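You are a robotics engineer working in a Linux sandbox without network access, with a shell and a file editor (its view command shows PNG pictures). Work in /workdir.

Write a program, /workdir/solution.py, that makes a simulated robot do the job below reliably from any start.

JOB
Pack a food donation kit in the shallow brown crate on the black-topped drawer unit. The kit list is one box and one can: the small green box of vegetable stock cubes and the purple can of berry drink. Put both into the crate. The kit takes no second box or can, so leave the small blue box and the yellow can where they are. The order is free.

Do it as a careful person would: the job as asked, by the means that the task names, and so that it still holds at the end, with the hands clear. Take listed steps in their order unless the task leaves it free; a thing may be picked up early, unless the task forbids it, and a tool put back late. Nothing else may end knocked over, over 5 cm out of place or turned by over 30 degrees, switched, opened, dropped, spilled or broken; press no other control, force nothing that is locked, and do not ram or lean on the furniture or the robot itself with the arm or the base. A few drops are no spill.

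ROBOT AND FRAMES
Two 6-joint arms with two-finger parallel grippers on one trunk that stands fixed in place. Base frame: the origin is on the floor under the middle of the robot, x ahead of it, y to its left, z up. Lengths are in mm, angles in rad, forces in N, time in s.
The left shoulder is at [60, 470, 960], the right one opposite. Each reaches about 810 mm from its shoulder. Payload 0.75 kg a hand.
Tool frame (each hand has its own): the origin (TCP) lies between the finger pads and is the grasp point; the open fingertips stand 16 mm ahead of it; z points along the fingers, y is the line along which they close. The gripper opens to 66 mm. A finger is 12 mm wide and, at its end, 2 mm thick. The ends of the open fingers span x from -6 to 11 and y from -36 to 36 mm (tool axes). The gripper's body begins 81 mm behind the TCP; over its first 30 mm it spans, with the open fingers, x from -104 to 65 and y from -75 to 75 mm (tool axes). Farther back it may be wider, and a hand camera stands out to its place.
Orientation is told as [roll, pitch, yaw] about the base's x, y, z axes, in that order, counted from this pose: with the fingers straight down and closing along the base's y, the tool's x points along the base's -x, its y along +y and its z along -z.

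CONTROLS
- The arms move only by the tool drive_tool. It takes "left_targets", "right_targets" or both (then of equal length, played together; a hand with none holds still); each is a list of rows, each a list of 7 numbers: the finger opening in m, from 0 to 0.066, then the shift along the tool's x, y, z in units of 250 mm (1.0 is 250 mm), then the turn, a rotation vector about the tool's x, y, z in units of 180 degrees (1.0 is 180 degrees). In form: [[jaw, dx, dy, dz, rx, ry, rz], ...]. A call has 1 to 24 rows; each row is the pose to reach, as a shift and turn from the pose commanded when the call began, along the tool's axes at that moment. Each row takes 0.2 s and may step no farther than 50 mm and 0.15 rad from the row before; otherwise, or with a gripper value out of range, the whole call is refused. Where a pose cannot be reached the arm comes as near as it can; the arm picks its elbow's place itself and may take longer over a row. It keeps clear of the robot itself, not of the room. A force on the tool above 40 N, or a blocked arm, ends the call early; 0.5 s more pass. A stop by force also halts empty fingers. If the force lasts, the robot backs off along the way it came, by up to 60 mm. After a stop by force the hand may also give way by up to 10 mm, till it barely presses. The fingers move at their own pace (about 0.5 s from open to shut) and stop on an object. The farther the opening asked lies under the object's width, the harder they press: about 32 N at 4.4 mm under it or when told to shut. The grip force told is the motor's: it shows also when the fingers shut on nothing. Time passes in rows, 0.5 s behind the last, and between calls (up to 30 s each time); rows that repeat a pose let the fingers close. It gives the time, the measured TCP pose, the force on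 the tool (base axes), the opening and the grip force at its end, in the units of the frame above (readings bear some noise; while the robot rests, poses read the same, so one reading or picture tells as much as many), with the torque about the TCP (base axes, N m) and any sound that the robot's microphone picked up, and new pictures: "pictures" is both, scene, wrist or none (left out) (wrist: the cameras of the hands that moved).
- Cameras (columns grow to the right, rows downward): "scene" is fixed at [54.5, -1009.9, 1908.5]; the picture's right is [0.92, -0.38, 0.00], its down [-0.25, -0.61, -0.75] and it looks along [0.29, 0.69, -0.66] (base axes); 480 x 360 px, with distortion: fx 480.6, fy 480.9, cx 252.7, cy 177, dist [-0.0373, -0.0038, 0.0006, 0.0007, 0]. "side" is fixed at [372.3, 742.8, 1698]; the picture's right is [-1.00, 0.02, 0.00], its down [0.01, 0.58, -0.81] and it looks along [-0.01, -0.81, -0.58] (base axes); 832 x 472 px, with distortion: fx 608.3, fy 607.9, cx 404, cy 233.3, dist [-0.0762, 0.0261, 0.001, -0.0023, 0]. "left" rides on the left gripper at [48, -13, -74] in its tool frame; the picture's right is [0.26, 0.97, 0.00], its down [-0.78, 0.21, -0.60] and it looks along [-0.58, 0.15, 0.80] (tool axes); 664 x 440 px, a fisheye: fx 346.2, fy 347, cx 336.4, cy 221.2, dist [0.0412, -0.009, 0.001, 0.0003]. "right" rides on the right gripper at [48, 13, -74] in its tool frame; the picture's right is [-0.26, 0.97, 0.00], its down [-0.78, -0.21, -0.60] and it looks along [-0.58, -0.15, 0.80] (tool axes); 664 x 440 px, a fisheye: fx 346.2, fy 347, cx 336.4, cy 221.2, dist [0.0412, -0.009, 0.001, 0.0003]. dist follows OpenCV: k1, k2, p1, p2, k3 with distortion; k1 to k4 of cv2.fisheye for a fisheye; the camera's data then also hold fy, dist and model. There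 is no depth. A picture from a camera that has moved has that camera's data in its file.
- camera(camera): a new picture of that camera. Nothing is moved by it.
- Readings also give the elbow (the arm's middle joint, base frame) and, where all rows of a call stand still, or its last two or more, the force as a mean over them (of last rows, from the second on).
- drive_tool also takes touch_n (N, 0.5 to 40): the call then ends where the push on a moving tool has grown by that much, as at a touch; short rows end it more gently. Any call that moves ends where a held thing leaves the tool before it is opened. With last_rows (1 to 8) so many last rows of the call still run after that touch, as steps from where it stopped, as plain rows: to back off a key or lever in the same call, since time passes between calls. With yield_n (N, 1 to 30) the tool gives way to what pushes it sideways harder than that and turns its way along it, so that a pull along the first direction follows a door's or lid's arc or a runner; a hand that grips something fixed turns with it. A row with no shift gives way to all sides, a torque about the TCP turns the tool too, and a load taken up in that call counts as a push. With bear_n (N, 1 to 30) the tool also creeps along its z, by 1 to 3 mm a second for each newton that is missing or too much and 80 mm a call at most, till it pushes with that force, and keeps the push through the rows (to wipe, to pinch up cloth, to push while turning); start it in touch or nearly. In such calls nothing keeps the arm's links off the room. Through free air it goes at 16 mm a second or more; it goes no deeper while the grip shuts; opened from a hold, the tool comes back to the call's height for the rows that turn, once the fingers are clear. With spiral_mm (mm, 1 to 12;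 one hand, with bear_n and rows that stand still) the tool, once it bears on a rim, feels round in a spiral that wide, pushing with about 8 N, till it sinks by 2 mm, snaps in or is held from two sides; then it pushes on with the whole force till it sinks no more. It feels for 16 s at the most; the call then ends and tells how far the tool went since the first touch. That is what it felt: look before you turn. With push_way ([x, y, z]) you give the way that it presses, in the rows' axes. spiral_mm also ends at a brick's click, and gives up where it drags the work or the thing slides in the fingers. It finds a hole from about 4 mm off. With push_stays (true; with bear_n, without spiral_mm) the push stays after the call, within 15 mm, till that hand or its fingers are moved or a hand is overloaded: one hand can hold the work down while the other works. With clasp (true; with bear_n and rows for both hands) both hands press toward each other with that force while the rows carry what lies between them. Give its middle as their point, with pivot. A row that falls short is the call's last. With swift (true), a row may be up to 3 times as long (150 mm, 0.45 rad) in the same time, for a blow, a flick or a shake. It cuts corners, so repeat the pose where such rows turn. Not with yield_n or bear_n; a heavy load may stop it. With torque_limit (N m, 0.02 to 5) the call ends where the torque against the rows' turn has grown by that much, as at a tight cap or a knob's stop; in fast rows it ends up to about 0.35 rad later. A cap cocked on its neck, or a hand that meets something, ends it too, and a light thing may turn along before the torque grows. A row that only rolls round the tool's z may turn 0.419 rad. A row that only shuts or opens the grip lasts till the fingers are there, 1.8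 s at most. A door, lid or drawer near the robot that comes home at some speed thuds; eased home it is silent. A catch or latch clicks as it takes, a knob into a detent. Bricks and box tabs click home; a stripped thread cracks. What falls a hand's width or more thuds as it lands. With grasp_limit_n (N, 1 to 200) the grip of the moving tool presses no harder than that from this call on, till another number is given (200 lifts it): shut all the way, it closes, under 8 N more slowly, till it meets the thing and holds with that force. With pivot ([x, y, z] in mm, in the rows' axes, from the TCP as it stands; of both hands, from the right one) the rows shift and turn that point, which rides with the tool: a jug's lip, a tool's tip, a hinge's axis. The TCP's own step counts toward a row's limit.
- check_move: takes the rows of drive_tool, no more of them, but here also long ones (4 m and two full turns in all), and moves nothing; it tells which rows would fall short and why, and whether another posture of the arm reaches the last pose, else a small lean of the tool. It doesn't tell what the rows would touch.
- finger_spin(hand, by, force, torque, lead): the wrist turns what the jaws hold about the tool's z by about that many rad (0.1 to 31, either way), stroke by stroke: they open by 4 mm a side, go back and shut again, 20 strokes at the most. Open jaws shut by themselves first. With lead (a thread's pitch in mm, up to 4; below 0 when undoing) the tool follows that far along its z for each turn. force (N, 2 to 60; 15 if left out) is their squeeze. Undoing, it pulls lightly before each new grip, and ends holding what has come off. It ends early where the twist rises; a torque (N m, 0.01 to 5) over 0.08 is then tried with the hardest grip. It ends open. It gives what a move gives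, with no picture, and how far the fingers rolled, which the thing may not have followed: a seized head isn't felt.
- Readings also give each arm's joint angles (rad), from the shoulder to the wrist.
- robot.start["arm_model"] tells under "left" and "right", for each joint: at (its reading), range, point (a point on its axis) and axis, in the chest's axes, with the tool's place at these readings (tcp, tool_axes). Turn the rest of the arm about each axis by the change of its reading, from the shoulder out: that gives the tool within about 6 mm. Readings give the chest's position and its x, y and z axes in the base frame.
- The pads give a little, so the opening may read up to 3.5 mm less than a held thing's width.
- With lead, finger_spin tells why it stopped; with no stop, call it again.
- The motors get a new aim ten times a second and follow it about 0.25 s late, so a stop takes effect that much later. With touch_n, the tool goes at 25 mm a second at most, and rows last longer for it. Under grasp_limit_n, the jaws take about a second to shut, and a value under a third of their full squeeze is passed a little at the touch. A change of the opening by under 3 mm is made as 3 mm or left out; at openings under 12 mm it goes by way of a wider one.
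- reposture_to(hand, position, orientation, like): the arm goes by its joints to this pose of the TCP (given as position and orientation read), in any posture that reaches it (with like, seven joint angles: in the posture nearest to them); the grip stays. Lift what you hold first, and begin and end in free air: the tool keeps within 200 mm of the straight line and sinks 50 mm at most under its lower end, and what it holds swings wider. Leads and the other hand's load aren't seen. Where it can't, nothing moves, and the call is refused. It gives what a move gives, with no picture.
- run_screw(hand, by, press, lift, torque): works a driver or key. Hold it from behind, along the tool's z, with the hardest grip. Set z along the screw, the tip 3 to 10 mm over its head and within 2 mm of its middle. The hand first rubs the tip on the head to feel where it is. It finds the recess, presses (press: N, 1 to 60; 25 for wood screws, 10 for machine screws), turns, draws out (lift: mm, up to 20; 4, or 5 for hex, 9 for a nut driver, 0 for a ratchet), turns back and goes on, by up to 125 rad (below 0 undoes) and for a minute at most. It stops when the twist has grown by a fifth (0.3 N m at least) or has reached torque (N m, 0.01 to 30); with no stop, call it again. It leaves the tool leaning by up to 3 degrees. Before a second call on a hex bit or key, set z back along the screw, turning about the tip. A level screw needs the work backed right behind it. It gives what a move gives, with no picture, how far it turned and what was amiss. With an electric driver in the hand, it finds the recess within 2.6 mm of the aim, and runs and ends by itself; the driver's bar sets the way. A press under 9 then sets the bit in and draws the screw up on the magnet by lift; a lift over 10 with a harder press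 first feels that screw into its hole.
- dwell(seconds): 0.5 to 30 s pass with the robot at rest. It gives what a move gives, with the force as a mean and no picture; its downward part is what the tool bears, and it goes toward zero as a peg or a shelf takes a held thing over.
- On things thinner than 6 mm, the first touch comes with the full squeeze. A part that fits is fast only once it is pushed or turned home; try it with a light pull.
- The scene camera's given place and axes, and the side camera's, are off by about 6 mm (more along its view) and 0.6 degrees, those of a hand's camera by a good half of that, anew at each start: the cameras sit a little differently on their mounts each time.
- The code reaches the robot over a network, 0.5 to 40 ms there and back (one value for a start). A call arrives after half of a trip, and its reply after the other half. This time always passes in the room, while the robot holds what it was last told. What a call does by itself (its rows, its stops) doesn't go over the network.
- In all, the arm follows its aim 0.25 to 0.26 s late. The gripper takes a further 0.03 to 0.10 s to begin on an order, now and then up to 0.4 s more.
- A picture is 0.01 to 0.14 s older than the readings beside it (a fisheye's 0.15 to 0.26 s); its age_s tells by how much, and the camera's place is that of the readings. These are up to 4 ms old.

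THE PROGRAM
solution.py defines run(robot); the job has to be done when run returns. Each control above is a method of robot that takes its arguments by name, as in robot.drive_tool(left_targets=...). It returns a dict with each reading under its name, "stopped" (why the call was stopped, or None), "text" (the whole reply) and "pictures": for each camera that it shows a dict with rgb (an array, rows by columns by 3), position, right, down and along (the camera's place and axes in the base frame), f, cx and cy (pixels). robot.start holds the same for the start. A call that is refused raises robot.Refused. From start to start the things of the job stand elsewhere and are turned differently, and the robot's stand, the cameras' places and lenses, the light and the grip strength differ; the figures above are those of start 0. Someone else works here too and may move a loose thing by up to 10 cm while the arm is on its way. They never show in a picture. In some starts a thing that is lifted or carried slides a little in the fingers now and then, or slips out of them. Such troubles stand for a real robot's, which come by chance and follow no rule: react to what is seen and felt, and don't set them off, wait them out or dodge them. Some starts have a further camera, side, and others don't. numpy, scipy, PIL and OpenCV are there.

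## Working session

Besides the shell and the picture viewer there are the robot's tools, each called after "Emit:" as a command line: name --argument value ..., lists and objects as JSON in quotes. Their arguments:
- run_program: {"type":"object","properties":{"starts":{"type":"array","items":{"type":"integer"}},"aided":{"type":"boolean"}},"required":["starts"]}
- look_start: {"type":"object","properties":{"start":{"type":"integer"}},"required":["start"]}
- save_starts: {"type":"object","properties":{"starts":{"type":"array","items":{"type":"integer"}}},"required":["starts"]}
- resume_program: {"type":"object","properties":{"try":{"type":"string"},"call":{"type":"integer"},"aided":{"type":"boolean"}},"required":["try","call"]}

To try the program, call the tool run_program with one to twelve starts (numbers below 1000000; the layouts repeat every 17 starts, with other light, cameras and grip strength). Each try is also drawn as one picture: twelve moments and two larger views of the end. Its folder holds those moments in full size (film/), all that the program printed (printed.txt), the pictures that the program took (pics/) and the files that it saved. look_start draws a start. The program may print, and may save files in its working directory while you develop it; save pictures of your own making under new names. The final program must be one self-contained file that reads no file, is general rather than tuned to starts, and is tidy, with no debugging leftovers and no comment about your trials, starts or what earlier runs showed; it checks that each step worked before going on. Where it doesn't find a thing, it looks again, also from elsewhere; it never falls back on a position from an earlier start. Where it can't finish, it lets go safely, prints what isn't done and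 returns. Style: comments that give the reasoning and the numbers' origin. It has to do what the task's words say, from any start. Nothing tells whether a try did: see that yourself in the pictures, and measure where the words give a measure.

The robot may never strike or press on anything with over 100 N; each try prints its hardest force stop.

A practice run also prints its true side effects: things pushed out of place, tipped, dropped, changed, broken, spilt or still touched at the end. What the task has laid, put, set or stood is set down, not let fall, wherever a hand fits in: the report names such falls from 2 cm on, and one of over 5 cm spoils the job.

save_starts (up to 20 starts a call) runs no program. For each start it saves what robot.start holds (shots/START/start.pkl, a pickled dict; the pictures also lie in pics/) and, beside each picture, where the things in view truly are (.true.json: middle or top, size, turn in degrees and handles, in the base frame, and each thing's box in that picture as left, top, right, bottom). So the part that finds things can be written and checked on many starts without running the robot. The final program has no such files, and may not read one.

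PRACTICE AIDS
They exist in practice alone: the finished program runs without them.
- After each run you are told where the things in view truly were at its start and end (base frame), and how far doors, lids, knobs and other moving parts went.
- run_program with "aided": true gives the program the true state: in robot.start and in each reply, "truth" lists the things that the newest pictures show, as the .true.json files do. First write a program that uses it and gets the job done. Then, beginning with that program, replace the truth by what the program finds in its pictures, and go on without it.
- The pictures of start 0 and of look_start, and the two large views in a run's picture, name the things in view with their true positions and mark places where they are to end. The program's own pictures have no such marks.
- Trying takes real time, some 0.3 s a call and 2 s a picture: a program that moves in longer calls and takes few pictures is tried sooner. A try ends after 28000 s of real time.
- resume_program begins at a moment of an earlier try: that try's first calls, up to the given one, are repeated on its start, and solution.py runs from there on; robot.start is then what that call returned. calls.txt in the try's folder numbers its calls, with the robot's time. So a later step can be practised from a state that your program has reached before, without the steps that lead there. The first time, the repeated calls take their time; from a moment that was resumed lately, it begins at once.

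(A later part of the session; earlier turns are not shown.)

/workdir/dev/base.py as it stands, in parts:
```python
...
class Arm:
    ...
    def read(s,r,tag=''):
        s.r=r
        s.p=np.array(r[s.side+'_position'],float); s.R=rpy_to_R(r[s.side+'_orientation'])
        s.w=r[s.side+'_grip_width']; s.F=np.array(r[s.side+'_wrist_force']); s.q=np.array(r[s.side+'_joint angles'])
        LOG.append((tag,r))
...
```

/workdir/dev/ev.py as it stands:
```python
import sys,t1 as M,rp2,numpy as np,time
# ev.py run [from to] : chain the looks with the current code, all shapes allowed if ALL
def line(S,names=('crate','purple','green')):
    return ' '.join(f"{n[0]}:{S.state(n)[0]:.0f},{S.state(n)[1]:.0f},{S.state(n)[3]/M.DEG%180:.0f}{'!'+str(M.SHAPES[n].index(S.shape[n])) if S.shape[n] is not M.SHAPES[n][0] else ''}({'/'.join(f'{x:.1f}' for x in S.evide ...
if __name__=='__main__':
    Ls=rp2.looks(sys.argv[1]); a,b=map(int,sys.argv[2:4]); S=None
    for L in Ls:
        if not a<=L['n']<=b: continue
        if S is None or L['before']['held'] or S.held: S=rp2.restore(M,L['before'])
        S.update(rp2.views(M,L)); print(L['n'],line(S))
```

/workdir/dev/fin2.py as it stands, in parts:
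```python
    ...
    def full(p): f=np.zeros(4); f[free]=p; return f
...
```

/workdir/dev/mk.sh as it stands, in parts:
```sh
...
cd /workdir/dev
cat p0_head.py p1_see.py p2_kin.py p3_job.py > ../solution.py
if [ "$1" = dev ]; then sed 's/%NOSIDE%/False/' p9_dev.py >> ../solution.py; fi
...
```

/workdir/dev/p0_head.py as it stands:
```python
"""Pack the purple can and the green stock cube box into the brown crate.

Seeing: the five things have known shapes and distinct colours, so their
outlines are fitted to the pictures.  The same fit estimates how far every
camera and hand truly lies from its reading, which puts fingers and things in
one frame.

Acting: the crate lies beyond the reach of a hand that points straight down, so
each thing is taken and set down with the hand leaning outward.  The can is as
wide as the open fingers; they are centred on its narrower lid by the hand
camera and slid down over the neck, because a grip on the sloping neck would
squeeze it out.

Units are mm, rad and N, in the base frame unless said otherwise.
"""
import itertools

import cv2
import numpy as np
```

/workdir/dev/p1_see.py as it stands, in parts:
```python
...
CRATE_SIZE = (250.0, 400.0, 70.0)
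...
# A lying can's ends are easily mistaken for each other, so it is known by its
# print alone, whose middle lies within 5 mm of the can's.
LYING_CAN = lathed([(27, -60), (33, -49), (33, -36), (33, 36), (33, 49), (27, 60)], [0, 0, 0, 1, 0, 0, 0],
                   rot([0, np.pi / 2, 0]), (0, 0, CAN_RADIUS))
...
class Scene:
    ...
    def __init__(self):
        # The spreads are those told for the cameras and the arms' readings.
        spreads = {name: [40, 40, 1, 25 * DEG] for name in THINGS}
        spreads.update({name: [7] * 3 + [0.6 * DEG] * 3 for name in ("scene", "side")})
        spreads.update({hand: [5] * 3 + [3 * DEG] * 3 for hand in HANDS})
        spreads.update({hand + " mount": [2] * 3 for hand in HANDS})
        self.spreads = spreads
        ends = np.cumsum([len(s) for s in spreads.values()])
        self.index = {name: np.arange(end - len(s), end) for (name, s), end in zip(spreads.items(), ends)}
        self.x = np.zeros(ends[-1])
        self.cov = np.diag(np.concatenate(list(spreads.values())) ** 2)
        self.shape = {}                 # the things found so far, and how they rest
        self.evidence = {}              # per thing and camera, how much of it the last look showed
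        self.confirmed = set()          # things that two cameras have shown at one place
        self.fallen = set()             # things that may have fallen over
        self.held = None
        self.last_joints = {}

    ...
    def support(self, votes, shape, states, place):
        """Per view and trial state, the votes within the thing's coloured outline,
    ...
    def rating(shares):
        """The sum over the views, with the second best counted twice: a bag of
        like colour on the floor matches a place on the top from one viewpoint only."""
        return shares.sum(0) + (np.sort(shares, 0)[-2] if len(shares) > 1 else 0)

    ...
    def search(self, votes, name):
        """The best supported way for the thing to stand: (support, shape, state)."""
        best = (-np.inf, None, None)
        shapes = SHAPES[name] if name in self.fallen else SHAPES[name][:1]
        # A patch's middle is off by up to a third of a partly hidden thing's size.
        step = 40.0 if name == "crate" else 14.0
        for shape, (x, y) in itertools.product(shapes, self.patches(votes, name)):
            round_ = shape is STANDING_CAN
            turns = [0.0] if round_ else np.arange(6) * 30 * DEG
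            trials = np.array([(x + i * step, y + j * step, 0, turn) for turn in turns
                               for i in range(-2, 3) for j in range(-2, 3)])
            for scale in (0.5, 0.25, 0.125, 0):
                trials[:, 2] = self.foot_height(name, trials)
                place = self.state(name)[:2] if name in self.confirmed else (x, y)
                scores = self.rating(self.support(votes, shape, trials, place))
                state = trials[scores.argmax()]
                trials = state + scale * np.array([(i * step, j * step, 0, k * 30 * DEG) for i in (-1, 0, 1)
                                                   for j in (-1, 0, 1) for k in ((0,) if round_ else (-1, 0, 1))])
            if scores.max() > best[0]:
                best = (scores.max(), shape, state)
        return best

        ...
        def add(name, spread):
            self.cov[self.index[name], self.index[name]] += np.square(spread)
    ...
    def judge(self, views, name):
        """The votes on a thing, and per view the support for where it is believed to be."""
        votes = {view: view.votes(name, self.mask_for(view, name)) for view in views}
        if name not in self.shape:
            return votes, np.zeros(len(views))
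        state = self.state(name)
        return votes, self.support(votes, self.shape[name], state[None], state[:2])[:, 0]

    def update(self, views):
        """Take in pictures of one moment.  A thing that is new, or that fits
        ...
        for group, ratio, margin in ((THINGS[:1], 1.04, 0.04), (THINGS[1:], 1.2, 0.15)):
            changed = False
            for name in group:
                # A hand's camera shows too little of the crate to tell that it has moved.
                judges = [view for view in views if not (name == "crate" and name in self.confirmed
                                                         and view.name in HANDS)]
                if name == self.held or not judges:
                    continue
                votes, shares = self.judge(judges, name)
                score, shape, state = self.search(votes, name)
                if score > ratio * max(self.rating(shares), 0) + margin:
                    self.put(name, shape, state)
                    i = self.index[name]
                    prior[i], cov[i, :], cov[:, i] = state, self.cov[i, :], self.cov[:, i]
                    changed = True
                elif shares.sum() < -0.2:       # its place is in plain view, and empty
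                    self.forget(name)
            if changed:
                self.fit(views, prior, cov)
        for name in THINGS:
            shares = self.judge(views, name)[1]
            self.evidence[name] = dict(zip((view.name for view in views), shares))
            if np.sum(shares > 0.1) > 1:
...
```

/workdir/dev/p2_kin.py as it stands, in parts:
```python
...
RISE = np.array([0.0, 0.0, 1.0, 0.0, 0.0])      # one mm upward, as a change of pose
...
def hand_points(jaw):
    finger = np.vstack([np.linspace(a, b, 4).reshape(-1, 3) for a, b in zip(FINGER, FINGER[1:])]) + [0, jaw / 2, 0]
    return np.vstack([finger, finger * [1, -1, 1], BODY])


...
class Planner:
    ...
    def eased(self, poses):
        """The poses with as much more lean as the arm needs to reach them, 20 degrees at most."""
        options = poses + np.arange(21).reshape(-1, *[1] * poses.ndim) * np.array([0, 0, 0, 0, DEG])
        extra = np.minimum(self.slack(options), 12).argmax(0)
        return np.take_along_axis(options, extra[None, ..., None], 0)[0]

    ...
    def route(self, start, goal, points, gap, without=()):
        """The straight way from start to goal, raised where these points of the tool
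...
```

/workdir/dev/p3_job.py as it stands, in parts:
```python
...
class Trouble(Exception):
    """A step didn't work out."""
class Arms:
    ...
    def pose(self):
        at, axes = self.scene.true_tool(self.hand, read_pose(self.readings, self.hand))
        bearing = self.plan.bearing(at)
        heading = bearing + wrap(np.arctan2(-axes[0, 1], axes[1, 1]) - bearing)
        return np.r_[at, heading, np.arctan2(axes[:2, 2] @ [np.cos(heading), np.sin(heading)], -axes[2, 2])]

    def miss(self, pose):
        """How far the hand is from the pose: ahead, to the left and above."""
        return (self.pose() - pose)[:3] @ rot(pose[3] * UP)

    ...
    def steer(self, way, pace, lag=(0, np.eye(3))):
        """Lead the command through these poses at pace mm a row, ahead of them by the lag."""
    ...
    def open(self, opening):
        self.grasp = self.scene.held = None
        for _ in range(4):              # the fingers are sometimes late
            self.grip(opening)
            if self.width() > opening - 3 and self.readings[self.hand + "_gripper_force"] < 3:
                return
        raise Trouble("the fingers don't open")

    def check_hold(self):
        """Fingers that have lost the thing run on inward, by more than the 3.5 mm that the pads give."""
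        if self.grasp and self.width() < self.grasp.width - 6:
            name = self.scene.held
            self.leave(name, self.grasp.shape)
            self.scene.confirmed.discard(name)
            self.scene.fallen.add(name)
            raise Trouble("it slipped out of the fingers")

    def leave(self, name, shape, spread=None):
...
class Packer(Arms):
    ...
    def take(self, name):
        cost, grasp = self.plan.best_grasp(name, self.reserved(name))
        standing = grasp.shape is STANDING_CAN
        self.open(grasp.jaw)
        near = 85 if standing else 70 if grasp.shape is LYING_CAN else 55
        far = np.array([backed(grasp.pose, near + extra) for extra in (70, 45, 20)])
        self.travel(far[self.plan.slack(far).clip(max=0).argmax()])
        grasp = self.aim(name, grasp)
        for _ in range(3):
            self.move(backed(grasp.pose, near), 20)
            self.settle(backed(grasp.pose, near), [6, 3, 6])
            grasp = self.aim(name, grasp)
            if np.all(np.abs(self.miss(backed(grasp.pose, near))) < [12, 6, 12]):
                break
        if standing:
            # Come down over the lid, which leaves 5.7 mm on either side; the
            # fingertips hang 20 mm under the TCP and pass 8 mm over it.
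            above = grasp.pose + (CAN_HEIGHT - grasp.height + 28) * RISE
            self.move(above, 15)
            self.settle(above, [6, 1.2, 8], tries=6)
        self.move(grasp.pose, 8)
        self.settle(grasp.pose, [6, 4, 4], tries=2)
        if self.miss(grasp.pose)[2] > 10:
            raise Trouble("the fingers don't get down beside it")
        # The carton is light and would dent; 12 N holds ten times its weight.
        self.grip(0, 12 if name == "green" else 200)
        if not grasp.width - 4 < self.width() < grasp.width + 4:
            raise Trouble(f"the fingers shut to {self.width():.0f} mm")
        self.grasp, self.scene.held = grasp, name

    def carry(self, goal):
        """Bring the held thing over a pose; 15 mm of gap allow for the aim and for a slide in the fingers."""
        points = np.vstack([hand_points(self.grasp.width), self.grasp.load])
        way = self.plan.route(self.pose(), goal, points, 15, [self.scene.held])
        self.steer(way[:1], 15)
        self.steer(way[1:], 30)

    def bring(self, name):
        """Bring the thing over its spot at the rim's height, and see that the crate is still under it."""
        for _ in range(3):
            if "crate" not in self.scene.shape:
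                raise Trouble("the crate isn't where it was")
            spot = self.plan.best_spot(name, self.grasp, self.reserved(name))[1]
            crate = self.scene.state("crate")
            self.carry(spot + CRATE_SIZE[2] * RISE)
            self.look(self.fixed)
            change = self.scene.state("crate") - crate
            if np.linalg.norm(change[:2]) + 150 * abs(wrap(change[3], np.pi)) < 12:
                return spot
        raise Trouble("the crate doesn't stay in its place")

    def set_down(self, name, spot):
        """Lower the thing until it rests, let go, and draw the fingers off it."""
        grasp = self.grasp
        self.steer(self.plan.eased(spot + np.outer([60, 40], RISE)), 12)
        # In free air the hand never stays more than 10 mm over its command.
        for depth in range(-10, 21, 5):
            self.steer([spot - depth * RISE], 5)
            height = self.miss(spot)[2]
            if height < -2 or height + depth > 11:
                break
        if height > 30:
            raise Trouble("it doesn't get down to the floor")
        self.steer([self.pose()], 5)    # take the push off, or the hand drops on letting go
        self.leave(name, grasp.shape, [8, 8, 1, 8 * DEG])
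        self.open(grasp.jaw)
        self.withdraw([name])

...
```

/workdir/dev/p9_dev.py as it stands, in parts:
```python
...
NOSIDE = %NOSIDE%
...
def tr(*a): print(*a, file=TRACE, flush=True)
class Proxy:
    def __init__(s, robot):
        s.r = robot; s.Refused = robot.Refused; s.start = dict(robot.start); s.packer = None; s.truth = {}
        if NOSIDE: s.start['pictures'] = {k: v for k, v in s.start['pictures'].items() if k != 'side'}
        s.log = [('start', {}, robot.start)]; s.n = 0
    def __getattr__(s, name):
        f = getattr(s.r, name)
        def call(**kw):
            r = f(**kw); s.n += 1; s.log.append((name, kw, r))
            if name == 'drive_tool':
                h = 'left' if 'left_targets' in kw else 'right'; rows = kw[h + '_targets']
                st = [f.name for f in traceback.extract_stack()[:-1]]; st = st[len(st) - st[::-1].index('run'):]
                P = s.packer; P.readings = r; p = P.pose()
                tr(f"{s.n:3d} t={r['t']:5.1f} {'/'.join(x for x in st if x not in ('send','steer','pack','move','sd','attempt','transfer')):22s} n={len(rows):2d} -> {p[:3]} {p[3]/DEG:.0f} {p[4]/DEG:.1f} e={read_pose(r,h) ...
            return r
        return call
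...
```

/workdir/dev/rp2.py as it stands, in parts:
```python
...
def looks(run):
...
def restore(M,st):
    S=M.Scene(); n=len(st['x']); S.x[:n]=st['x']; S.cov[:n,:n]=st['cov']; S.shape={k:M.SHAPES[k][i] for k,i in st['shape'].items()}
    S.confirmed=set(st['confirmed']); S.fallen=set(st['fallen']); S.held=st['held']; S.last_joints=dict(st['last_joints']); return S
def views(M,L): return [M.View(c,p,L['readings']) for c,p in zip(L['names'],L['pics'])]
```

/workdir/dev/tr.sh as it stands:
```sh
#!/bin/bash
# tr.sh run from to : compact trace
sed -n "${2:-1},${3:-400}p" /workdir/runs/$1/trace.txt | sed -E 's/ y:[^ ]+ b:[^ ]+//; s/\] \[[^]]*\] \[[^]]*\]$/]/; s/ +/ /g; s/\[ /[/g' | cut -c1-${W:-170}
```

```bash
cd /workdir/dev && python - <<'E'
s=open('p1_see.py').read()
s=s.replace('''        """The best supported way for the thing to stand: (support, shape, state)."""
        best = (-np.inf, None, None)
''','''        """The best supported way for the thing to rest: (support per view, shape, state)."""
        best = (np.full(len(votes), -9.0), None, None)
''')
s=s.replace('''                scores = self.rating(self.support(votes, shape, trials, place))
                state = trials[scores.argmax()]
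''','''                shares = self.support(votes, shape, trials, place)
                pick = self.rating(shares).argmax()
                state = trials[pick]
''')
s=s.replace('''            if scores.max() > best[0]:
                best = (scores.max(), shape, state)
''','''            if self.rating(shares[:, pick]) > self.rating(best[0]):
                best = (shares[:, pick], shape, state)
''')
s=s.replace('''                votes, shares = self.judge(judges, name)
                score, shape, state = self.search(votes, name)
                if score > ratio * max(self.rating(shares), 0) + margin:
''','''                votes, shares = self.judge(judges, name)
                new, shape, state = self.search(votes, name)
                # A thing already known must fit better in the clearest view as well.
                clear = new.argmax()
                if (self.rating(new) > ratio * max(self.rating(shares), 0) + margin
                        and (name not in self.confirmed or new[clear] > ratio * shares[clear] + margin / 2)):
''')
open('p1_see.py','w').write(s)
E
cat > evall.py <<'E'
import sys,t1 as M,rp2,numpy as np,time
from ev import line
# redo every look from its logged 'before' state; report those whose outcome differs
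ALL=sys.argv[1]=='all'
for run in sys.argv[2:]:
    t=time.time(); Ls=rp2.looks(run); n=0
    for L in Ls:
        if L['before']['shape'].get('purple')==1 and run in('009_start9','008_start7'): continue
        S=rp2.restore(M,L['before']); A=rp2.restore(M,L['after'])
        if ALL and L['n']>0: S.fallen={'purple','green'}
        S.update(rp2.views(M,L)); n+=1
        bad=[k for k in M.THINGS if (k in S.shape)!=(k in A.shape) or k in S.shape and (S.shape[k] is not A.shape[k] or np.linalg.norm(S.state(k)[:2]-A.state(k)[:2])>5)]
        if bad: A.evidence=S.evidence; print(run,L['n'],'new',line(S,bad),'old',line(A,bad))
    print(run,n,f'{time.time()-t:.0f}s',flush=True)
E
python ev.py 009_start9 189 204; (python evall.py all 008_start{1,2,3,4,5,6,7} > e1.txt &  python evall.py all 008_start8 009_start{7,9,10,11,12,13} > e2.txt; wait); cat e1.txt e2.txt
```

```text
189 c:610,-140,47(0.9/1.2/0.4) p:452,-234,140!1(0.9/0.1/0.2) g:510,-104,38(0.3/0.8/0.3)
194 c:610,-140,47(0.9/1.2/0.4) p:451,-234,141!1(0.9/0.1/0.2) g:510,-103,38(0.0/0.8/0.3)
199 c:609,-141,47(0.4/1.2) p:453,-232,141!1(0.7/0.2) g:512,-105,38(0.2/0.9)
204 c:609,-141,47(0.2/1.2) p:453,-233,141!1(0.9/0.1) g:513,-106,37(0.2/0.8)
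008_start1 11 9s
008_start2 11 10s
008_start3 14 12s
008_start4 11 11s
008_start5 11 11s
008_start6 11 10s
008_start7 27 new p:466,124,46!1(0.4/0.0/0.0) old p:456,107,57!1(0.4/0.0/0.0)
008_start7 5 3s
008_start8 14 12s
009_start7 5 new y:490,32,0(0.5/0.3/0.3) old y:492,38,5(0.5/0.3/0.3)
009_start7 13 12s
009_start9 46 new p:440,-227,143!1(0.8/0.2/0.3) old p:460,-243,139!1(0.8/0.2/0.3)
009_start9 8 3s
009_start10 12 10s
009_start11 16 18s
009_start12 12 11s
009_start13 12 11s
```

```bash
cd /workdir/dev && python - <<'E'
s=open('p1_see.py').read()
s=s.replace("print alone, whose middle lies within 5 mm of the can's.","print alone, whose middle lies within 9 mm of the can's.")
s=s.replace("(33, -36), (33, 36)","(33, -32), (33, 32)")
s=s.replace("self.fallen = set()             # things that may have fallen over","self.fallen = set()             # things that have been handled, and may have fallen over")
open('p1_see.py','w').write(s)
s=open('p3_job.py').read()
s=s.replace('''            self.scene.confirmed.discard(name)
            self.scene.fallen.add(name)
''','''            self.scene.confirmed.discard(name)
''')
s=s.replace('''        if standing:
            # Come down''','''        self.scene.fallen.add(name)
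        if standing:
            # Come down''')
a=s.index("    def carry(self"); b=s.index("    def bring(self")
s=s[:a]+'''    def carry(self, goal):
        """Bring the held thing over a pose.  The gap allows for a slide in the
        fingers, and for a lying can's swinging down about its middle."""
        points = np.vstack([hand_points(self.grasp.width), self.grasp.load])
        gap = 50 if self.grasp.shape is LYING_CAN else 22
        way = self.plan.route(self.pose(), goal, points, gap, [self.scene.held])
        self.steer(way[:1], 15)
        self.steer(way[1:], 30)

'''+s[b:]
a=s.index("        self.steer(self.plan.eased(spot + np.outer"); b=s.index("        self.steer([self.pose()], 5)")
s=s[:a]+'''        top = self.plan.eased(spot + 60 * RISE)
        self.steer([top], 15)
        # In free air the hand stays at most 10 mm over its command.  A thing that has
        # slid in the fingers touches early; the higher up, the surer that has to be.
        for aim in (40, 25, 12, 5, 0, -5, -10, -15, -20):
            self.steer([spot + (top - spot) * aim / 60 if aim > 0 else spot + aim * RISE], 6)
            height = self.miss(spot)[2]
            if height < -2 or height - aim > 11 + height / 3:
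                break
        if height > CRATE_SIZE[2] - 15:
            raise Trouble("it doesn't get down past the rim")
'''+s[b:]
open('p3_job.py','w').write(s)
s=open('p9_dev.py').read()
s=s.replace('''            r = f(**kw); s.n''','''            if FAULT and name == 'drive_tool': fault(s, kw)
            r = f(**kw); s.n''')
s=s.replace('''class Proxy:''','''FAULT = %FAULT%
def fault(s, kw):
    """practice only: let go of the thing once in mid carry, to exercise the recovery"""
    P = s.packer; key = 'left_targets' if 'left_targets' in kw else 'right_targets'; rows = kw[key]
    if P.scene.held == FAULT and len(rows) > 6 and not s.__dict__.get('dropped') and traceback.extract_stack()[-5].name == 'carry' and np.linalg.norm(rows[-1][1:4]) > 0.45:
        s.dropped = True; rng = np.random.default_rng(int(abs(s.start['right_position'][1] * 10 + s.start['pictures']['scene']['position'][0] * 10)))
        k = int(rng.integers(0, int(len(rows) * 0.6)))
        kw[key] = [[0.066 if i >= k else r[0], *r[1:]] for i, r in enumerate(rows[:k + 2])] + [[0.066, *rows[k + 1][1:]]] * 3 + [[0, *rows[k + 1][1:]]] * 4
        P.commands[P.hand] = (P.commands[P.hand][0], P.commands[P.hand][1]); s.fix = True; tr('    FAULT at row', k, 'of', len(rows))
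class Proxy:''')
s=s.replace('''; s.log.append((name, kw, r))
''','''
            if s.__dict__.pop('fix', False):
                h = s.packer.hand; f(**{h + '_targets': [[0] * 7]}, touch_n=40); r = dict(r, stopped='fault')
            s.log.append((name, kw, r))
''')
s=s.replace("h = s.packer.hand; f(**{h + '_targets': [[0] * 7]}, touch_n=40); r = dict(r, stopped='fault')","r = dict(r, stopped='fault')")
s=s.replace("P.commands[P.hand] = (P.commands[P.hand][0], P.commands[P.hand][1]); s.fix","s.fix")
open('p9_dev.py','w').write(s)
E
cat > mk.sh <<'E'
#!/bin/bash
# mk.sh dev|noside|final [purple|green : practice drop]
cd /workdir/dev
cat p0_head.py p1_see.py p2_kin.py p3_job.py > ../solution.py
F=None; [ -n "$2" ] && F="'$2'"
if [ "$1" = dev ]; then sed "s/%NOSIDE%/False/; s/%FAULT%/$F/" p9_dev.py >> ../solution.py; fi
if [ "$1" = noside ]; then sed "s/%NOSIDE%/True/; s/%FAULT%/$F/" p9_dev.py >> ../solution.py; fi
python -m py_compile ../solution.py && echo built $1 $2
E
./mk.sh noside; python ev.py 009_start9 46 64;  python ev.py 009_start9 189 204
```

```text
built noside
46 c:609,-143,47(0.9/1.3/0.4) p:443,-229,140!1(1.0/0.3/0.4) g:497,-316,126(1.0/0.4/0.4)
51 c:608,-143,47(0.3/1.3) p:443,-228,140!1(0.4/0.1) g:497,-315,125(0.3/0.4)
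59 c:609,-142,47(1.0/1.3/0.4) p:443,-228,141!1(1.0/0.3/0.5) g:497,-315,126(0.9/0.4/0.4)
64 c:608,-142,47(0.3/1.3) p:444,-228,140!1(0.4/0.1) g:497,-314,126(0.3/0.4)
189 c:610,-140,47(0.9/1.2/0.4) p:450,-232,141!1(1.1/0.2/0.3) g:510,-104,38(0.3/0.8/0.3)
194 c:610,-140,47(0.9/1.2/0.4) p:447,-229,141!1(1.0/0.4/0.5) g:510,-103,38(0.0/0.8/0.3)
199 c:609,-140,47(0.4/1.2) p:446,-229,140!1(0.7/0.4) g:511,-102,38(0.2/0.8)
204 c:609,-140,47(0.2/1.2) p:446,-229,141!1(0.7/0.2) g:511,-102,39(0.1/0.8)
```

Emit:
run_program --starts '[14,15,16,17,18,19,20,21,22,23,24,25]'

```text
start 14: the program ran to its end; ended at 87 s after 79 calls; force stops 0; side effects: none; picture: runs/010_start14/film.png
truly, at the start (base frame, mm): stock cube box middle [294.0, -134.0, 930.0], turned 68.0 degrees; onion tray middle [596.0, -30.0, 940.0], turned 44.0 degrees; drink can middle [354.0, -202.0, 962.0], turned 33.0 degrees; stock cube box middle [571.0, -398.0, 930.0], turned 1.0 degrees; drink can middle [437.0, -373.0, 962.0], turned 40.0 degrees
truly, at the end (base frame, mm): stock cube box middle [522.0, -34.0, 934.0], turned 43.0 degrees; onion tray middle [596.0, -30.0, 940.0], turned 44.0 degrees; drink can middle [628.0, -127.0, 966.0], turned 27.0 degrees; stock cube box middle [571.0, -398.0, 930.0], turned 1.0 degrees; drink can middle [437.0, -373.0, 962.0], turned 40.0 degrees
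truly, parts that move: top kitchen drawer slides from 0 (shut) to 400 (open) mm: 0 at the start, 0 to 0 on the way, 0 at the end; second kitchen drawer slides from 0 (shut) to 400 (open) mm: 0 at the start, 0 to 0 on the way, 0 at the end; third kitchen drawer slides from 0 (shut) to 400 (open) mm: 0 at the start, 0 to 0 on the way, 0 at the end
Done: the purple can and the green box are in the crate.

start 15: the program ran to its end; ended at 107 s after 103 calls; force stops 0; side effects: none; picture: runs/010_start15/film.png
truly, at the start (base frame, mm): stock cube box middle [460.0, -123.0, 930.0], turned -1.0 degrees; onion tray middle [660.0, -54.0, 940.0], turned 44.0 degrees; drink can middle [406.0, -283.0, 962.0], turned -150.0 degrees; stock cube box middle [621.0, -272.0, 930.0], turned 166.0 degrees; drink can middle [615.0, -454.0, 962.0], turned -123.0 degrees
truly, at the end (base frame, mm): stock cube box middle [544.0, -15.0, 934.0], turned 43.0 degrees; onion tray middle [660.0, -54.0, 940.0], turned 44.0 degrees; drink can middle [640.0, -109.0, 966.0], turned -147.0 degrees; stock cube box middle [621.0, -272.0, 930.0], turned 166.0 degrees; drink can middle [615.0, -454.0, 962.0], turned -123.0 degrees
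truly, parts that move: top kitchen drawer slides from 0 (shut) to 400 (open) mm: 0 at the start, 0 to 0 on the way, 0 at the end; second kitchen drawer slides from 0 (shut) to 400 (open) mm: 0 at the start, 0 to 0 on the way, 0 at the end; third kitchen drawer slides from 0 (shut) to 400 (open) mm: 0 at the start, 0 to 0 on the way, 0 at the end
the purple can: it has been moved
Done: the purple can and the green box are in the crate.

start 16: the program ran to its end; ended at 117 s after 101 calls; force stops 0; side effects: onion tray was pushed out of place; picture: runs/010_start16/film.png
truly, at the start (base frame, mm): stock cube box middle [441.0, -235.0, 930.0], turned -56.0 degrees; onion tray middle [630.0, -56.0, 940.0], turned 50.0 degrees; drink can middle [344.0, -183.0, 962.0], turned 54.0 degrees; stock cube box middle [576.0, -305.0, 930.0], turned 137.0 degrees; drink can middle [568.0, -453.0, 962.0], turned 101.0 degrees
truly, at the end (base frame, mm): stock cube box middle [557.0, 16.0, 934.0], turned 44.0 degrees; onion tray middle [672.0, -20.0, 940.0], turned 45.0 degrees; drink can middle [637.0, -56.0, 942.0], turned -54.0 degrees; stock cube box middle [577.0, -307.0, 930.0], turned 136.0 degrees; drink can middle [568.0, -453.0, 962.0], turned 101.0 degrees
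truly, parts that move: top kitchen drawer slides from 0 (shut) to 400 (open) mm: 0 at the start, 0 to 0 on the way, 0 at the end; second kitchen drawer slides from 0 (shut) to 400 (open) mm: 0 at the start, 0 to 0 on the way, 0 at the end; third kitchen drawer slides from 0 (shut) to 400 (open) mm: 0 at the start, 0 to 0 on the way, 0 at the end; fridge door turns from 0 (shut) to 100 (open) degrees: 0 at the start, 0 to 0 on the way, 0 at the end
the purple can: it slipped out of the fingers
Done: the purple can and the green box are in the crate.

start 17: the program ran to its end; ended at 92 s after 82 calls; force stops 0; side effects: none; picture: runs/010_start17/film.png
truly, at the start (base frame, mm): stock cube box middle [369.0, -260.0, 930.0], turned -84.0 degrees; onion tray middle [629.0, -98.0, 940.0], turned 54.0 degrees; drink can middle [295.0, -186.0, 962.0], turned -146.0 degrees; stock cube box middle [500.0, -310.0, 930.0], turned -110.0 degrees; drink can middle [475.0, -423.0, 962.0], turned -143.0 degrees
truly, at the end (base frame, mm): stock cube box middle [517.0, -57.0, 934.0], turned -137.0 degrees; onion tray middle [629.0, -98.0, 940.0], turned 54.0 degrees; drink can middle [611.0, -159.0, 966.0], turned -160.0 degrees; stock cube box middle [500.0, -310.0, 930.0], turned -110.0 degrees; drink can middle [475.0, -423.0, 962.0], turned -143.0 degrees
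truly, parts that move: top kitchen drawer slides from 0 (shut) to 400 (open) mm: 0 at the start, 0 to 0 on the way, 0 at the end; second kitchen drawer slides from 0 (shut) to 400 (open) mm: 0 at the start, 0 to 0 on the way, 0 at the end; third kitchen drawer slides from 0 (shut) to 400 (open) mm: 0 at the start, 0 to 0 on the way, 0 at the end
Done: the purple can and the green box are in the crate.

start 18: the program ran to its end; ended at 84 s after 76 calls; force stops 0; side effects: none; picture: runs/010_start18/film.png
truly, at the start (base frame, mm): stock cube box middle [326.0, -168.0, 930.0], turned 100.0 degrees; onion tray middle [532.0, -98.0, 940.0], turned -138.0 degrees; drink can middle [223.0, -229.0, 962.0], turned 7.0 degrees; stock cube box middle [397.0, -310.0, 930.0], turned -82.0 degrees; drink can middle [462.0, -418.0, 962.0], turned -66.0 degrees
truly, at the end (base frame, mm): stock cube box middle [458.0, -57.0, 934.0], turned 46.0 degrees; onion tray middle [532.0, -98.0, 940.0], turned -138.0 degrees; drink can middle [564.0, -134.0, 966.0], turned -14.0 degrees; stock cube box middle [397.0, -310.0, 930.0], turned -82.0 degrees; drink can middle [462.0, -418.0, 962.0], turned -66.0 degrees
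truly, parts that move: top kitchen drawer slides from 0 (shut) to 400 (open) mm: 0 at the start, 0 to 0 on the way, 0 at the end; second kitchen drawer slides from 0 (shut) to 400 (open) mm: 0 at the start, 0 to 0 on the way, 0 at the end; third kitchen drawer slides from 0 (shut) to 400 (open) mm: 0 at the start, 0 to 0 on the way, 0 at the end
Done: the purple can and the green box are in the crate.

start 19: the program ran to its end; ended at 104 s after 98 calls; force stops 0; side effects: none; picture: runs/010_start19/film.png
truly, at the start (base frame, mm): stock cube box middle [486.0, -205.0, 930.0], turned -139.0 degrees; onion tray middle [674.0, -95.0, 940.0], turned 57.0 degrees; drink can middle [405.0, -179.0, 962.0], turned 48.0 degrees; stock cube box middle [576.0, -386.0, 930.0], turned 164.0 degrees; drink can middle [515.0, -461.0, 962.0], turned 138.0 degrees
truly, at the end (base frame, mm): stock cube box middle [556.0, -77.0, 934.0], turned -141.0 degrees; onion tray middle [674.0, -95.0, 940.0], turned 56.0 degrees; drink can middle [668.0, -166.0, 966.0], turned 36.0 degrees; stock cube box middle [576.0, -386.0, 930.0], turned 164.0 degrees; drink can middle [515.0, -461.0, 962.0], turned 138.0 degrees
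truly, parts that move: top kitchen drawer slides from 0 (shut) to 400 (open) mm: 0 at the start, 0 to 0 on the way, 0 at the end; second kitchen drawer slides from 0 (shut) to 400 (open) mm: 0 at the start, 0 to 0 on the way, 0 at the end; third kitchen drawer slides from 0 (shut) to 400 (open) mm: 0 at the start, 0 to 0 on the way, 0 at the end
the purple can: it has been moved
Done: the purple can and the green box are in the crate.

start 20: the program ran to its end; ended at 114 s after 96 calls; force stops 0; side effects: none; picture: runs/010_start20/film.png
truly, at the start (base frame, mm): stock cube box middle [354.0, -54.0, 930.0], turned -76.0 degrees; onion tray middle [631.0, -8.0, 940.0], turned 40.0 degrees; drink can middle [264.0, -156.0, 962.0], turned -6.0 degrees; stock cube box middle [579.0, -234.0, 930.0], turned -165.0 degrees; drink can middle [555.0, -380.0, 962.0], turned -166.0 degrees
truly, at the end (base frame, mm): stock cube box middle [598.0, -39.0, 934.0], turned -143.0 degrees; onion tray middle [631.0, -9.0, 940.0], turned 39.0 degrees; drink can middle [663.0, -130.0, 966.0], turned -28.0 degrees; stock cube box middle [579.0, -234.0, 930.0], turned -165.0 degrees; drink can middle [555.0, -380.0, 962.0], turned -166.0 degrees
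truly, parts that move: top kitchen drawer slides from 0 (shut) to 400 (open) mm: 0 at the start, 0 to 0 on the way, 0 at the end; second kitchen drawer slides from 0 (shut) to 400 (open) mm: 0 at the start, 0 to 0 on the way, 0 at the end; third kitchen drawer slides from 0 (shut) to 400 (open) mm: 0 at the start, 0 to 0 on the way, 0 at the end
the green box: it has been moved
Done: the purple can and the green box are in the crate.

start 21: the program ran to its end; ended at 103 s after 97 calls; force stops 0; side effects: none; picture: runs/010_start21/film.png
truly, at the start (base frame, mm): stock cube box middle [376.0, -215.0, 930.0], turned -113.0 degrees; onion tray middle [619.0, -47.0, 940.0], turned -132.0 degrees; drink can middle [284.0, -153.0, 962.0], turned 165.0 degrees; stock cube box middle [597.0, -318.0, 930.0], turned -111.0 degrees; drink can middle [561.0, -431.0, 962.0], turned -70.0 degrees
truly, at the end (base frame, mm): stock cube box middle [500.0, -13.0, 934.0], turned -133.0 degrees; onion tray middle [619.0, -47.0, 940.0], turned -132.0 degrees; drink can middle [616.0, -92.0, 966.0], turned 138.0 degrees; stock cube box middle [597.0, -318.0, 930.0], turned -111.0 degrees; drink can middle [561.0, -431.0, 962.0], turned -70.0 degrees
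truly, parts that move: top kitchen drawer slides from 0 (shut) to 400 (open) mm: 0 at the start, 0 to 0 on the way, 0 at the end; second kitchen drawer slides from 0 (shut) to 400 (open) mm: 0 at the start, 0 to 0 on the way, 0 at the end; third kitchen drawer slides from 0 (shut) to 400 (open) mm: 0 at the start, 0 to 0 on the way, 0 at the end
the purple can: it has been moved
Done: the purple can and the green box are in the crate.

start 22: the program ran to its end; ended at 93 s after 80 calls; force stops 0; side effects: none; picture: runs/010_start22/film.png
truly, at the start (base frame, mm): stock cube box middle [301.0, -79.0, 930.0], turned 159.0 degrees; onion tray middle [574.0, 25.0, 940.0], turned -135.0 degrees; drink can middle [349.0, -221.0, 962.0], turned -58.0 degrees; stock cube box middle [591.0, -320.0, 930.0], turned 143.0 degrees; drink can middle [517.0, -395.0, 962.0], turned 95.0 degrees; top kitchen drawer middle [521.0, -116.0, 784.0], slid to 0.0 (shut 0.0, open 400.0)
truly, at the end (base frame, mm): stock cube box middle [523.0, 0.0, 934.0], turned -135.0 degrees; onion tray middle [574.0, 25.0, 940.0], turned -135.0 degrees; drink can middle [628.0, -77.0, 966.0], turned -58.0 degrees; stock cube box middle [591.0, -320.0, 930.0], turned 143.0 degrees; drink can middle [517.0, -395.0, 962.0], turned 95.0 degrees
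truly, parts that move: top kitchen drawer slides from 0 (shut) to 400 (open) mm: 0 at the start, 0 to 0 on the way, 0 at the end; second kitchen drawer slides from 0 (shut) to 400 (open) mm: 0 at the start, 0 to 0 on the way, 0 at the end; third kitchen drawer slides from 0 (shut) to 400 (open) mm: 0 at the start, 0 to 0 on the way, 0 at the end
Done: the purple can and the green box are in the crate.

start 23: the program ran to its end; ended at 90 s after 80 calls; force stops 0; side effects: none; picture: runs/010_start23/film.png
truly, at the start (base frame, mm): stock cube box middle [342.0, -136.0, 930.0], turned 90.0 degrees; onion tray middle [609.0, -153.0, 940.0], turned 46.0 degrees; drink can middle [280.0, -242.0, 962.0], turned -50.0 degrees; stock cube box middle [464.0, -288.0, 930.0], turned 176.0 degrees; drink can middle [488.0, -390.0, 962.0], turned -48.0 degrees
truly, at the end (base frame, mm): stock cube box middle [595.0, -102.0, 934.0], turned 35.0 degrees; onion tray middle [609.0, -153.0, 940.0], turned 46.0 degrees; drink can middle [665.0, -216.0, 966.0], turned -74.0 degrees; stock cube box middle [464.0, -288.0, 930.0], turned 176.0 degrees; drink can middle [488.0, -390.0, 962.0], turned -48.0 degrees
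truly, parts that move: top kitchen drawer slides from 0 (shut) to 400 (open) mm: 0 at the start, 0 to 0 on the way, 0 at the end; second kitchen drawer slides from 0 (shut) to 400 (open) mm: 0 at the start, 0 to 0 on the way, 0 at the end; third kitchen drawer slides from 0 (shut) to 400 (open) mm: 0 at the start, 0 to 0 on the way, 0 at the end
Done: the purple can and the green box are in the crate.

start 24: the program ran to its end; ended at 100 s after 98 calls; force stops 0; side effects: none; picture: runs/010_start24/film.png
truly, at the start (base frame, mm): stock cube box middle [388.0, 183.0, 930.0], turned -30.0 degrees; onion tray middle [446.0, 406.0, 940.0], turned -94.0 degrees; drink can middle [398.0, 44.0, 962.0], turned 117.0 degrees; stock cube box middle [621.0, 139.0, 930.0], turned 57.0 degrees; drink can middle [494.0, 45.0, 962.0], turned 101.0 degrees; sticky note middle [445.0, 586.0, 1385.0], turned 0.0 degrees; top kitchen drawer middle [500.0, 287.0, 784.0], slid to 0.0 (shut 0.0, open 400.0)
truly, at the end (base frame, mm): stock cube box middle [533.0, 370.0, 934.0], turned -12.0 degrees; onion tray middle [446.0, 406.0, 940.0], turned -94.0 degrees; drink can middle [364.0, 437.0, 966.0], turned 174.0 degrees; stock cube box middle [621.0, 139.0, 930.0], turned 57.0 degrees; drink can middle [494.0, 45.0, 962.0], turned 101.0 degrees; sticky note middle [445.0, 586.0, 1385.0], turned 0.0 degrees; fridge door middle [327.0, 835.0, 1065.0], turned to 0.0 degrees (shut 0.0, open 100.0); top kitchen drawer middle [500.0, 287.0, 784.0], slid to 0.0 (shut 0.0, open 400.0)
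truly, parts that move: top kitchen drawer slides from 0 (shut) to 400 (open) mm: 0 at the start, 0 to 0 on the way, 0 at the end; second kitchen drawer slides from 0 (shut) to 400 (open) mm: 0 at the start, 0 to 0 on the way, 0 at the end; fridge door turns from 0 (shut) to 100 (open) degrees: 0 at the start, 0 to 0 on the way, 0 at the end; third kitchen drawer slides from 0 (shut) to 400 (open) mm: 0 at the start, 0 to 0 on the way, 0 at the end
the purple can: it has been moved
Done: the purple can and the green box are in the crate.

start 25: the program ran to its end; ended at 110 s after 97 calls; force stops 0; side effects: none; picture: runs/010_start25/film.png
truly, at the start (base frame, mm): stock cube box middle [324.0, -134.0, 930.0], turned -46.0 degrees; onion tray middle [700.0, -103.0, 940.0], turned -136.0 degrees; drink can middle [303.0, -221.0, 962.0], turned 98.0 degrees; stock cube box middle [509.0, -250.0, 930.0], turned 117.0 degrees; drink can middle [369.0, -288.0, 962.0], turned 135.0 degrees
truly, at the end (base frame, mm): stock cube box middle [586.0, -57.0, 934.0], turned 38.0 degrees; onion tray middle [700.0, -103.0, 940.0], turned -136.0 degrees; drink can middle [678.0, -153.0, 966.0], turned 105.0 degrees; stock cube box middle [509.0, -250.0, 930.0], turned 117.0 degrees; drink can middle [369.0, -288.0, 962.0], turned 135.0 degrees
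truly, parts that move: top kitchen drawer slides from 0 (shut) to 400 (open) mm: 0 at the start, 0 to 0 on the way, 0 at the end; second kitchen drawer slides from 0 (shut) to 400 (open) mm: 0 at the start, 0 to 0 on the way, 0 at the end; third kitchen drawer slides from 0 (shut) to 400 (open) mm: 0 at the start, 0 to 0 on the way, 0 at the end
the purple can: it has been moved
Done: the purple can and the green box are in the crate.
```

```bash
cd /workdir && dev/tr.sh 010_start16 8 58
```

```text
 10 t= 11.4 take n= 4 -> [303.1 -222.9 1056.1] 45 41.4 e=[-2. -1.3 5.8] F=[-1.1 0.1 6.1] w=66.1 g=0.0 
 11 t= 12.1 take/settle n= 1 -> [305.1 -221.3 1046.6] 45 39.9 e=[-2.9 -0.7 3.8] F=[-4.4 -2.2 2.1] w=66.1 g=0.0 
 LOOK c:631,-54,51(0.4/1.2) p:344,-184,14(0.7/0.5) g:442,-236,124(1.1/0.6) [11.1 -8.2 3.5]
 15 t= 14.8 take n= 4 -> [342.5 -186.2 1045.8] 45 39.1 e=[-4.1 -3.2 0.8] F=[-8.4 -7.1 -2.9] w=66.1 g=0.1 
 16 t= 16.9 take n= 8 -> [346.8 -179.5 989.4] 45 40.8 e=[-1.4 0.8 6.6] F=[-0.5 0.5 7.5] w=66.1 g=0.1 
 17 t= 17.7 take/settle n= 1 -> [344.6 -183.1 982.8] 45 40.0 e=[-0.7 1.3 5.9] F=[1. 1.1 7. ] w=66.1 g=0.1 
 18 t= 19.0 take/grip n= 3 -> [344.7 -183.2 982.7] 44 40.2 e=[-0.5 1.2 5.8] F=[0.7 0. 8.7] w=65.0 g=22.7 
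 19 t= 20.5 bring/carry n= 4 -> [343.1 -184.8 1017.9] 44 37.8 e=[-1.4 -1.3 -15.1] F=[2.7 1.3 -12.7] w=65.0 g=22.4 
 20 t= 23.4 bring/carry n=16 -> [489.4 -142.9 1112.6] 38 39.8 e=[-138.9 -35.3 14.8] F=[2.8 2.7 3.3] w=0.0 g=18.0 STOP stopped in row 9 (right hand): the held thing left t
 21 t= 24.9 back_off/open/grip n= 3 -> [489.6 -143.2 1112.5] 38 39.9 e=[0.2 -0.3 -0.1] F=[3.8 2.8 3.6] w=56.2 g=0.0 
 22 t= 26.7 find/travel n= 6 -> [417. -199.7 1135.2] 37 14.7 e=[2.1 -0.1 -7. ] F=[-2.8 -3.7 -10.6] w=56.2 g=0.1 
 LOOK c:672,-17,45(0.8/1.0) p:581,-224,32!1(0.7/0.9) g:440,-236,124(0.5/0.6) [6. -4.5 2.9]
 GRASP purple 1224 [581.1 -223.7 940.1] [31.6 40. ] 66.0
 26 t= 30.6 take/open/grip n= 3 -> [417. -193.8 1138. ] 40 14.6 e=[1.4 -0.1 -6.1] F=[0.4 0.3 -2.5] w=66.1 g=0.1 
 27 t= 32.5 take/travel n= 7 -> [505.8 -269.9 1041. ] 32 39.0 e=[1.4 1.1 -6.3] F=[13.6 5.8 3. ] w=66.1 g=0.0 
 LOOK c:671,-17,46(0.5/1.0) p:580,-224,29!1(0.5/1.0) g:440,-236,125(0.0/0.6) [6.9 -6.7 4.8]
 31 t= 35.2 take n= 4 -> [537.5 -250.2 1004.2] 28 41.2 e=[-1.3 -3.6 3.2] F=[-12.2 -7.6 -0.8] w=66.1 g=0.0 
 32 t= 35.9 take/settle n= 1 -> [541.9 -245.9 994.4] 29 40.1 e=[0.1 -3.5 4.1] F=[-13.7 -7.5 -3.8] w=66.1 g=0.1 
 LOOK c:670,-16,46(0.4/1.0) p:578,-224,29!1(0.4/0.9) g:440,-235,125(0.0/0.6) [8. -7.1 5.1]
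 36 t= 39.5 take n= 9 -> [577.9 -223.1 941.3] 29 39.8 e=[0.3 -2.2 5.6] F=[-13.7 -8.6 1.7] w=66.1 g=0.0 
 37 t= 40.9 take/grip n= 3 -> [578.8 -222. 940.9] 29 39.8 e=[1.2 -1.1 5.2] F=[-12.4 -7.7 0.8] w=65.0 g=23.0 
 38 t= 43.5 bring/carry n=10 -> [579.7 -221.7 1052.4] 29 36.9 e=[1.3 0.5 -28.6] F=[1.8 1. -12.2] w=65.0 g=22.6 
 39 t= 46.0 bring/carry n=10 -> [642.4 -49.7 1123. ] 36 64.5 e=[1.4 -3.8 -4.8] F=[-25.3 -19.7 -13.6] w=65.0 g=22.4 
 LOOK c:670,-16,46(0.0/0.9) p:643,-48,36!1(0.0/0.6) g:440,-235,125(0.0/0.6) [7.2 -8. 5.1]
 SPOT purple [641. -45.9 947.8] [36.1 45. ]
 43 t= 49.6 set_down n= 9 -> [643.1 -47.1 1008.5] 36 53.8 e=[2.1 -1.2 0.7] F=[1.6 0.8 2.4] w=65.0 g=23.0 
 44 t= 50.9 set_down n= 4 -> [641.9 -48.6 982.3] 36 50.4 e=[0.9 -2.7 -5.5] F=[-25. -20.5 -7.4] w=65.0 g=23.0 
 45 t= 52.0 set_down n= 3 -> [642. -48.7 968.5] 36 48.2 e=[1.1 -2.7 -4.3] F=[-23.8 -18.4 -7.5] w=65.0 g=23.0 
 46 t= 53.2 set_down n= 3 -> [641.4 -47.9 960.4] 36 46.5 e=[0.4 -2. 0.6] F=[-22.9 -17.3 -5.2] w=65.0 g=23.6 
 47 t= 54.1 set_down n= 2 -> [641.7 -47.2 958.1] 36 45.8 e=[0.7 -1.4 5.3] F=[-27.5 -21.1 -2.9] w=65.0 g=23.5 
 48 t= 54.8 set_down n= 1 -> [642.3 -47.1 957. ] 36 45.5 e=[1.3 -1.2 9.2] F=[-27.1 -20.5 0.3] w=65.0 g=22.9 
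 49 t= 55.5 set_down n= 1 -> [642.9 -46.7 957. ] 36 45.7 e=[1.8 -0.9 14.2] F=[-6.8 -6. 9.1] w=65.0 g=22.9 
 50 t= 56.7 set_down n= 3 -> [642.3 -47.3 956.7] 36 45.2 e=[-0.5 -0.5 -0.3] F=[-24.7 -19.6 -3. ] w=65.0 g=22.9 
 51 t= 57.8 set_down/open/grip n= 3 -> [642.9 -47.1 959.3] 36 45.4 e=[-0. -0.3 2.3] F=[-24.4 -18.8 -3. ] w=66.1 g=0.1 
 52 t= 60.1 set_down/withdraw n= 9 -> [646.7 -45.4 1015.9] 36 55.2 e=[4. 1.9 -23.5] F=[27.4 20.7 3.2] w=66.1 g=0.0 
 53 t= 61.6 set_down/withdraw n= 5 -> [594.3 -83.8 1026.1] 36 44.0 e=[3.4 1.2 -16.5] F=[21.3 16.4 4.9] w=66.1 g=0.0 
 54 t= 63.4 find/travel n= 6 -> [524.8 -133.5 1086.6] 36 34.3 e=[5.6 3.2 -12.3] F=[17.1 13.1 4.9] w=66.1 g=0.1 
 LOOK c:670,-15,46(0.8/0.8) p:644,-46,37!1(0.5/0.9) g:440,-235,125(0.0/0.6) [9.7 -6.7 5.6]
 58 t= 67.4 find/travel n=11 -> [392.8 -261.8 1145.4] 32 4.3 e=[3.8 4.6 -10.3] F=[3.8 4. -4.1] w=66.1 g=0.1 
 LOOK c:670,-16,46(0.8/0.8) p:643,-46,37!1(0.5/0.9) g:439,-236,125(0.9/0.7) [7.5 -4.7 3.7]
 GRASP green 207 [438.8 -235.9 940. ] [-54.9 35. ] 56.0
 62 t= 70.4 take/open/grip n= 3 -> [392.4 -261.1 1149.8] 34 3.8 e=[3.1 2.3 -7.8] F=[12.5 8.8 7.7] w=56.0 g=0.0 
 63 t= 75.6 take/travel n=23 -> [398.3 -178.4 1046.2] -55 35.1 e=[0.6 -1.2 3.9] F=[-10. -18.6 -7.3] w=56.0 g=0.0 
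 LOOK c:670,-14,46(0.1/0.8) p:643,-45,37!1(0.0/0.9) g:439,-235,125(0.6/0.5) [-2.5 -5. 7.8]
 67 t= 78.2 take n= 4 -> [420.4 -206.3 972.1] -55 35.7 e=[0.3 2.3 -9.5] F=[10.6 16.5 -0.2] w=56.0 g=0.0 
 68 t= 79.0 take/settle n= 1 -> [422.9 -209.5 984.8] -55 34.9 e=[2.3 2.1 -9.6] F=[9.7 13.8 -0.8] w=56.0 g=0.1 
 LOOK c:669,-13,46(0.0/0.8) p:642,-45,37!1(0.0/0.8) g:438,-234,125(0.8/0.4) [-1.4 -8.3 9.7]
 72 t= 82.2 take n= 7 -> [436.7 -234.5 946.7] -55 34.6 e=[0.7 1.5 -2.5] F=[7.2 9.2 0.6] w=56.0 g=0.0 
 73 t= 83.0 take/settle n= 1 -> [437.5 -234.7 946.6] -55 34.5 e=[-0.1 0.9 4.3] F=[-4.3 -3. 2.3] w=56.0 g=0.1 
 74 t= 83.7 take/settle n= 1 -> [438.1 -235.2 940.2] -55 35.1 e=[-0.2 -0.1 4.5] F=[-9. -11.2 -0.9] w=56.0 g=0.0 
 75 t= 86.2 take/grip n= 3 -> [438.8 -234.9 939.3] -55 35.1 e=[0.5 0.2 3.6] F=[-0.8 0.3 3. ] w=28.3 g=11.1 
```

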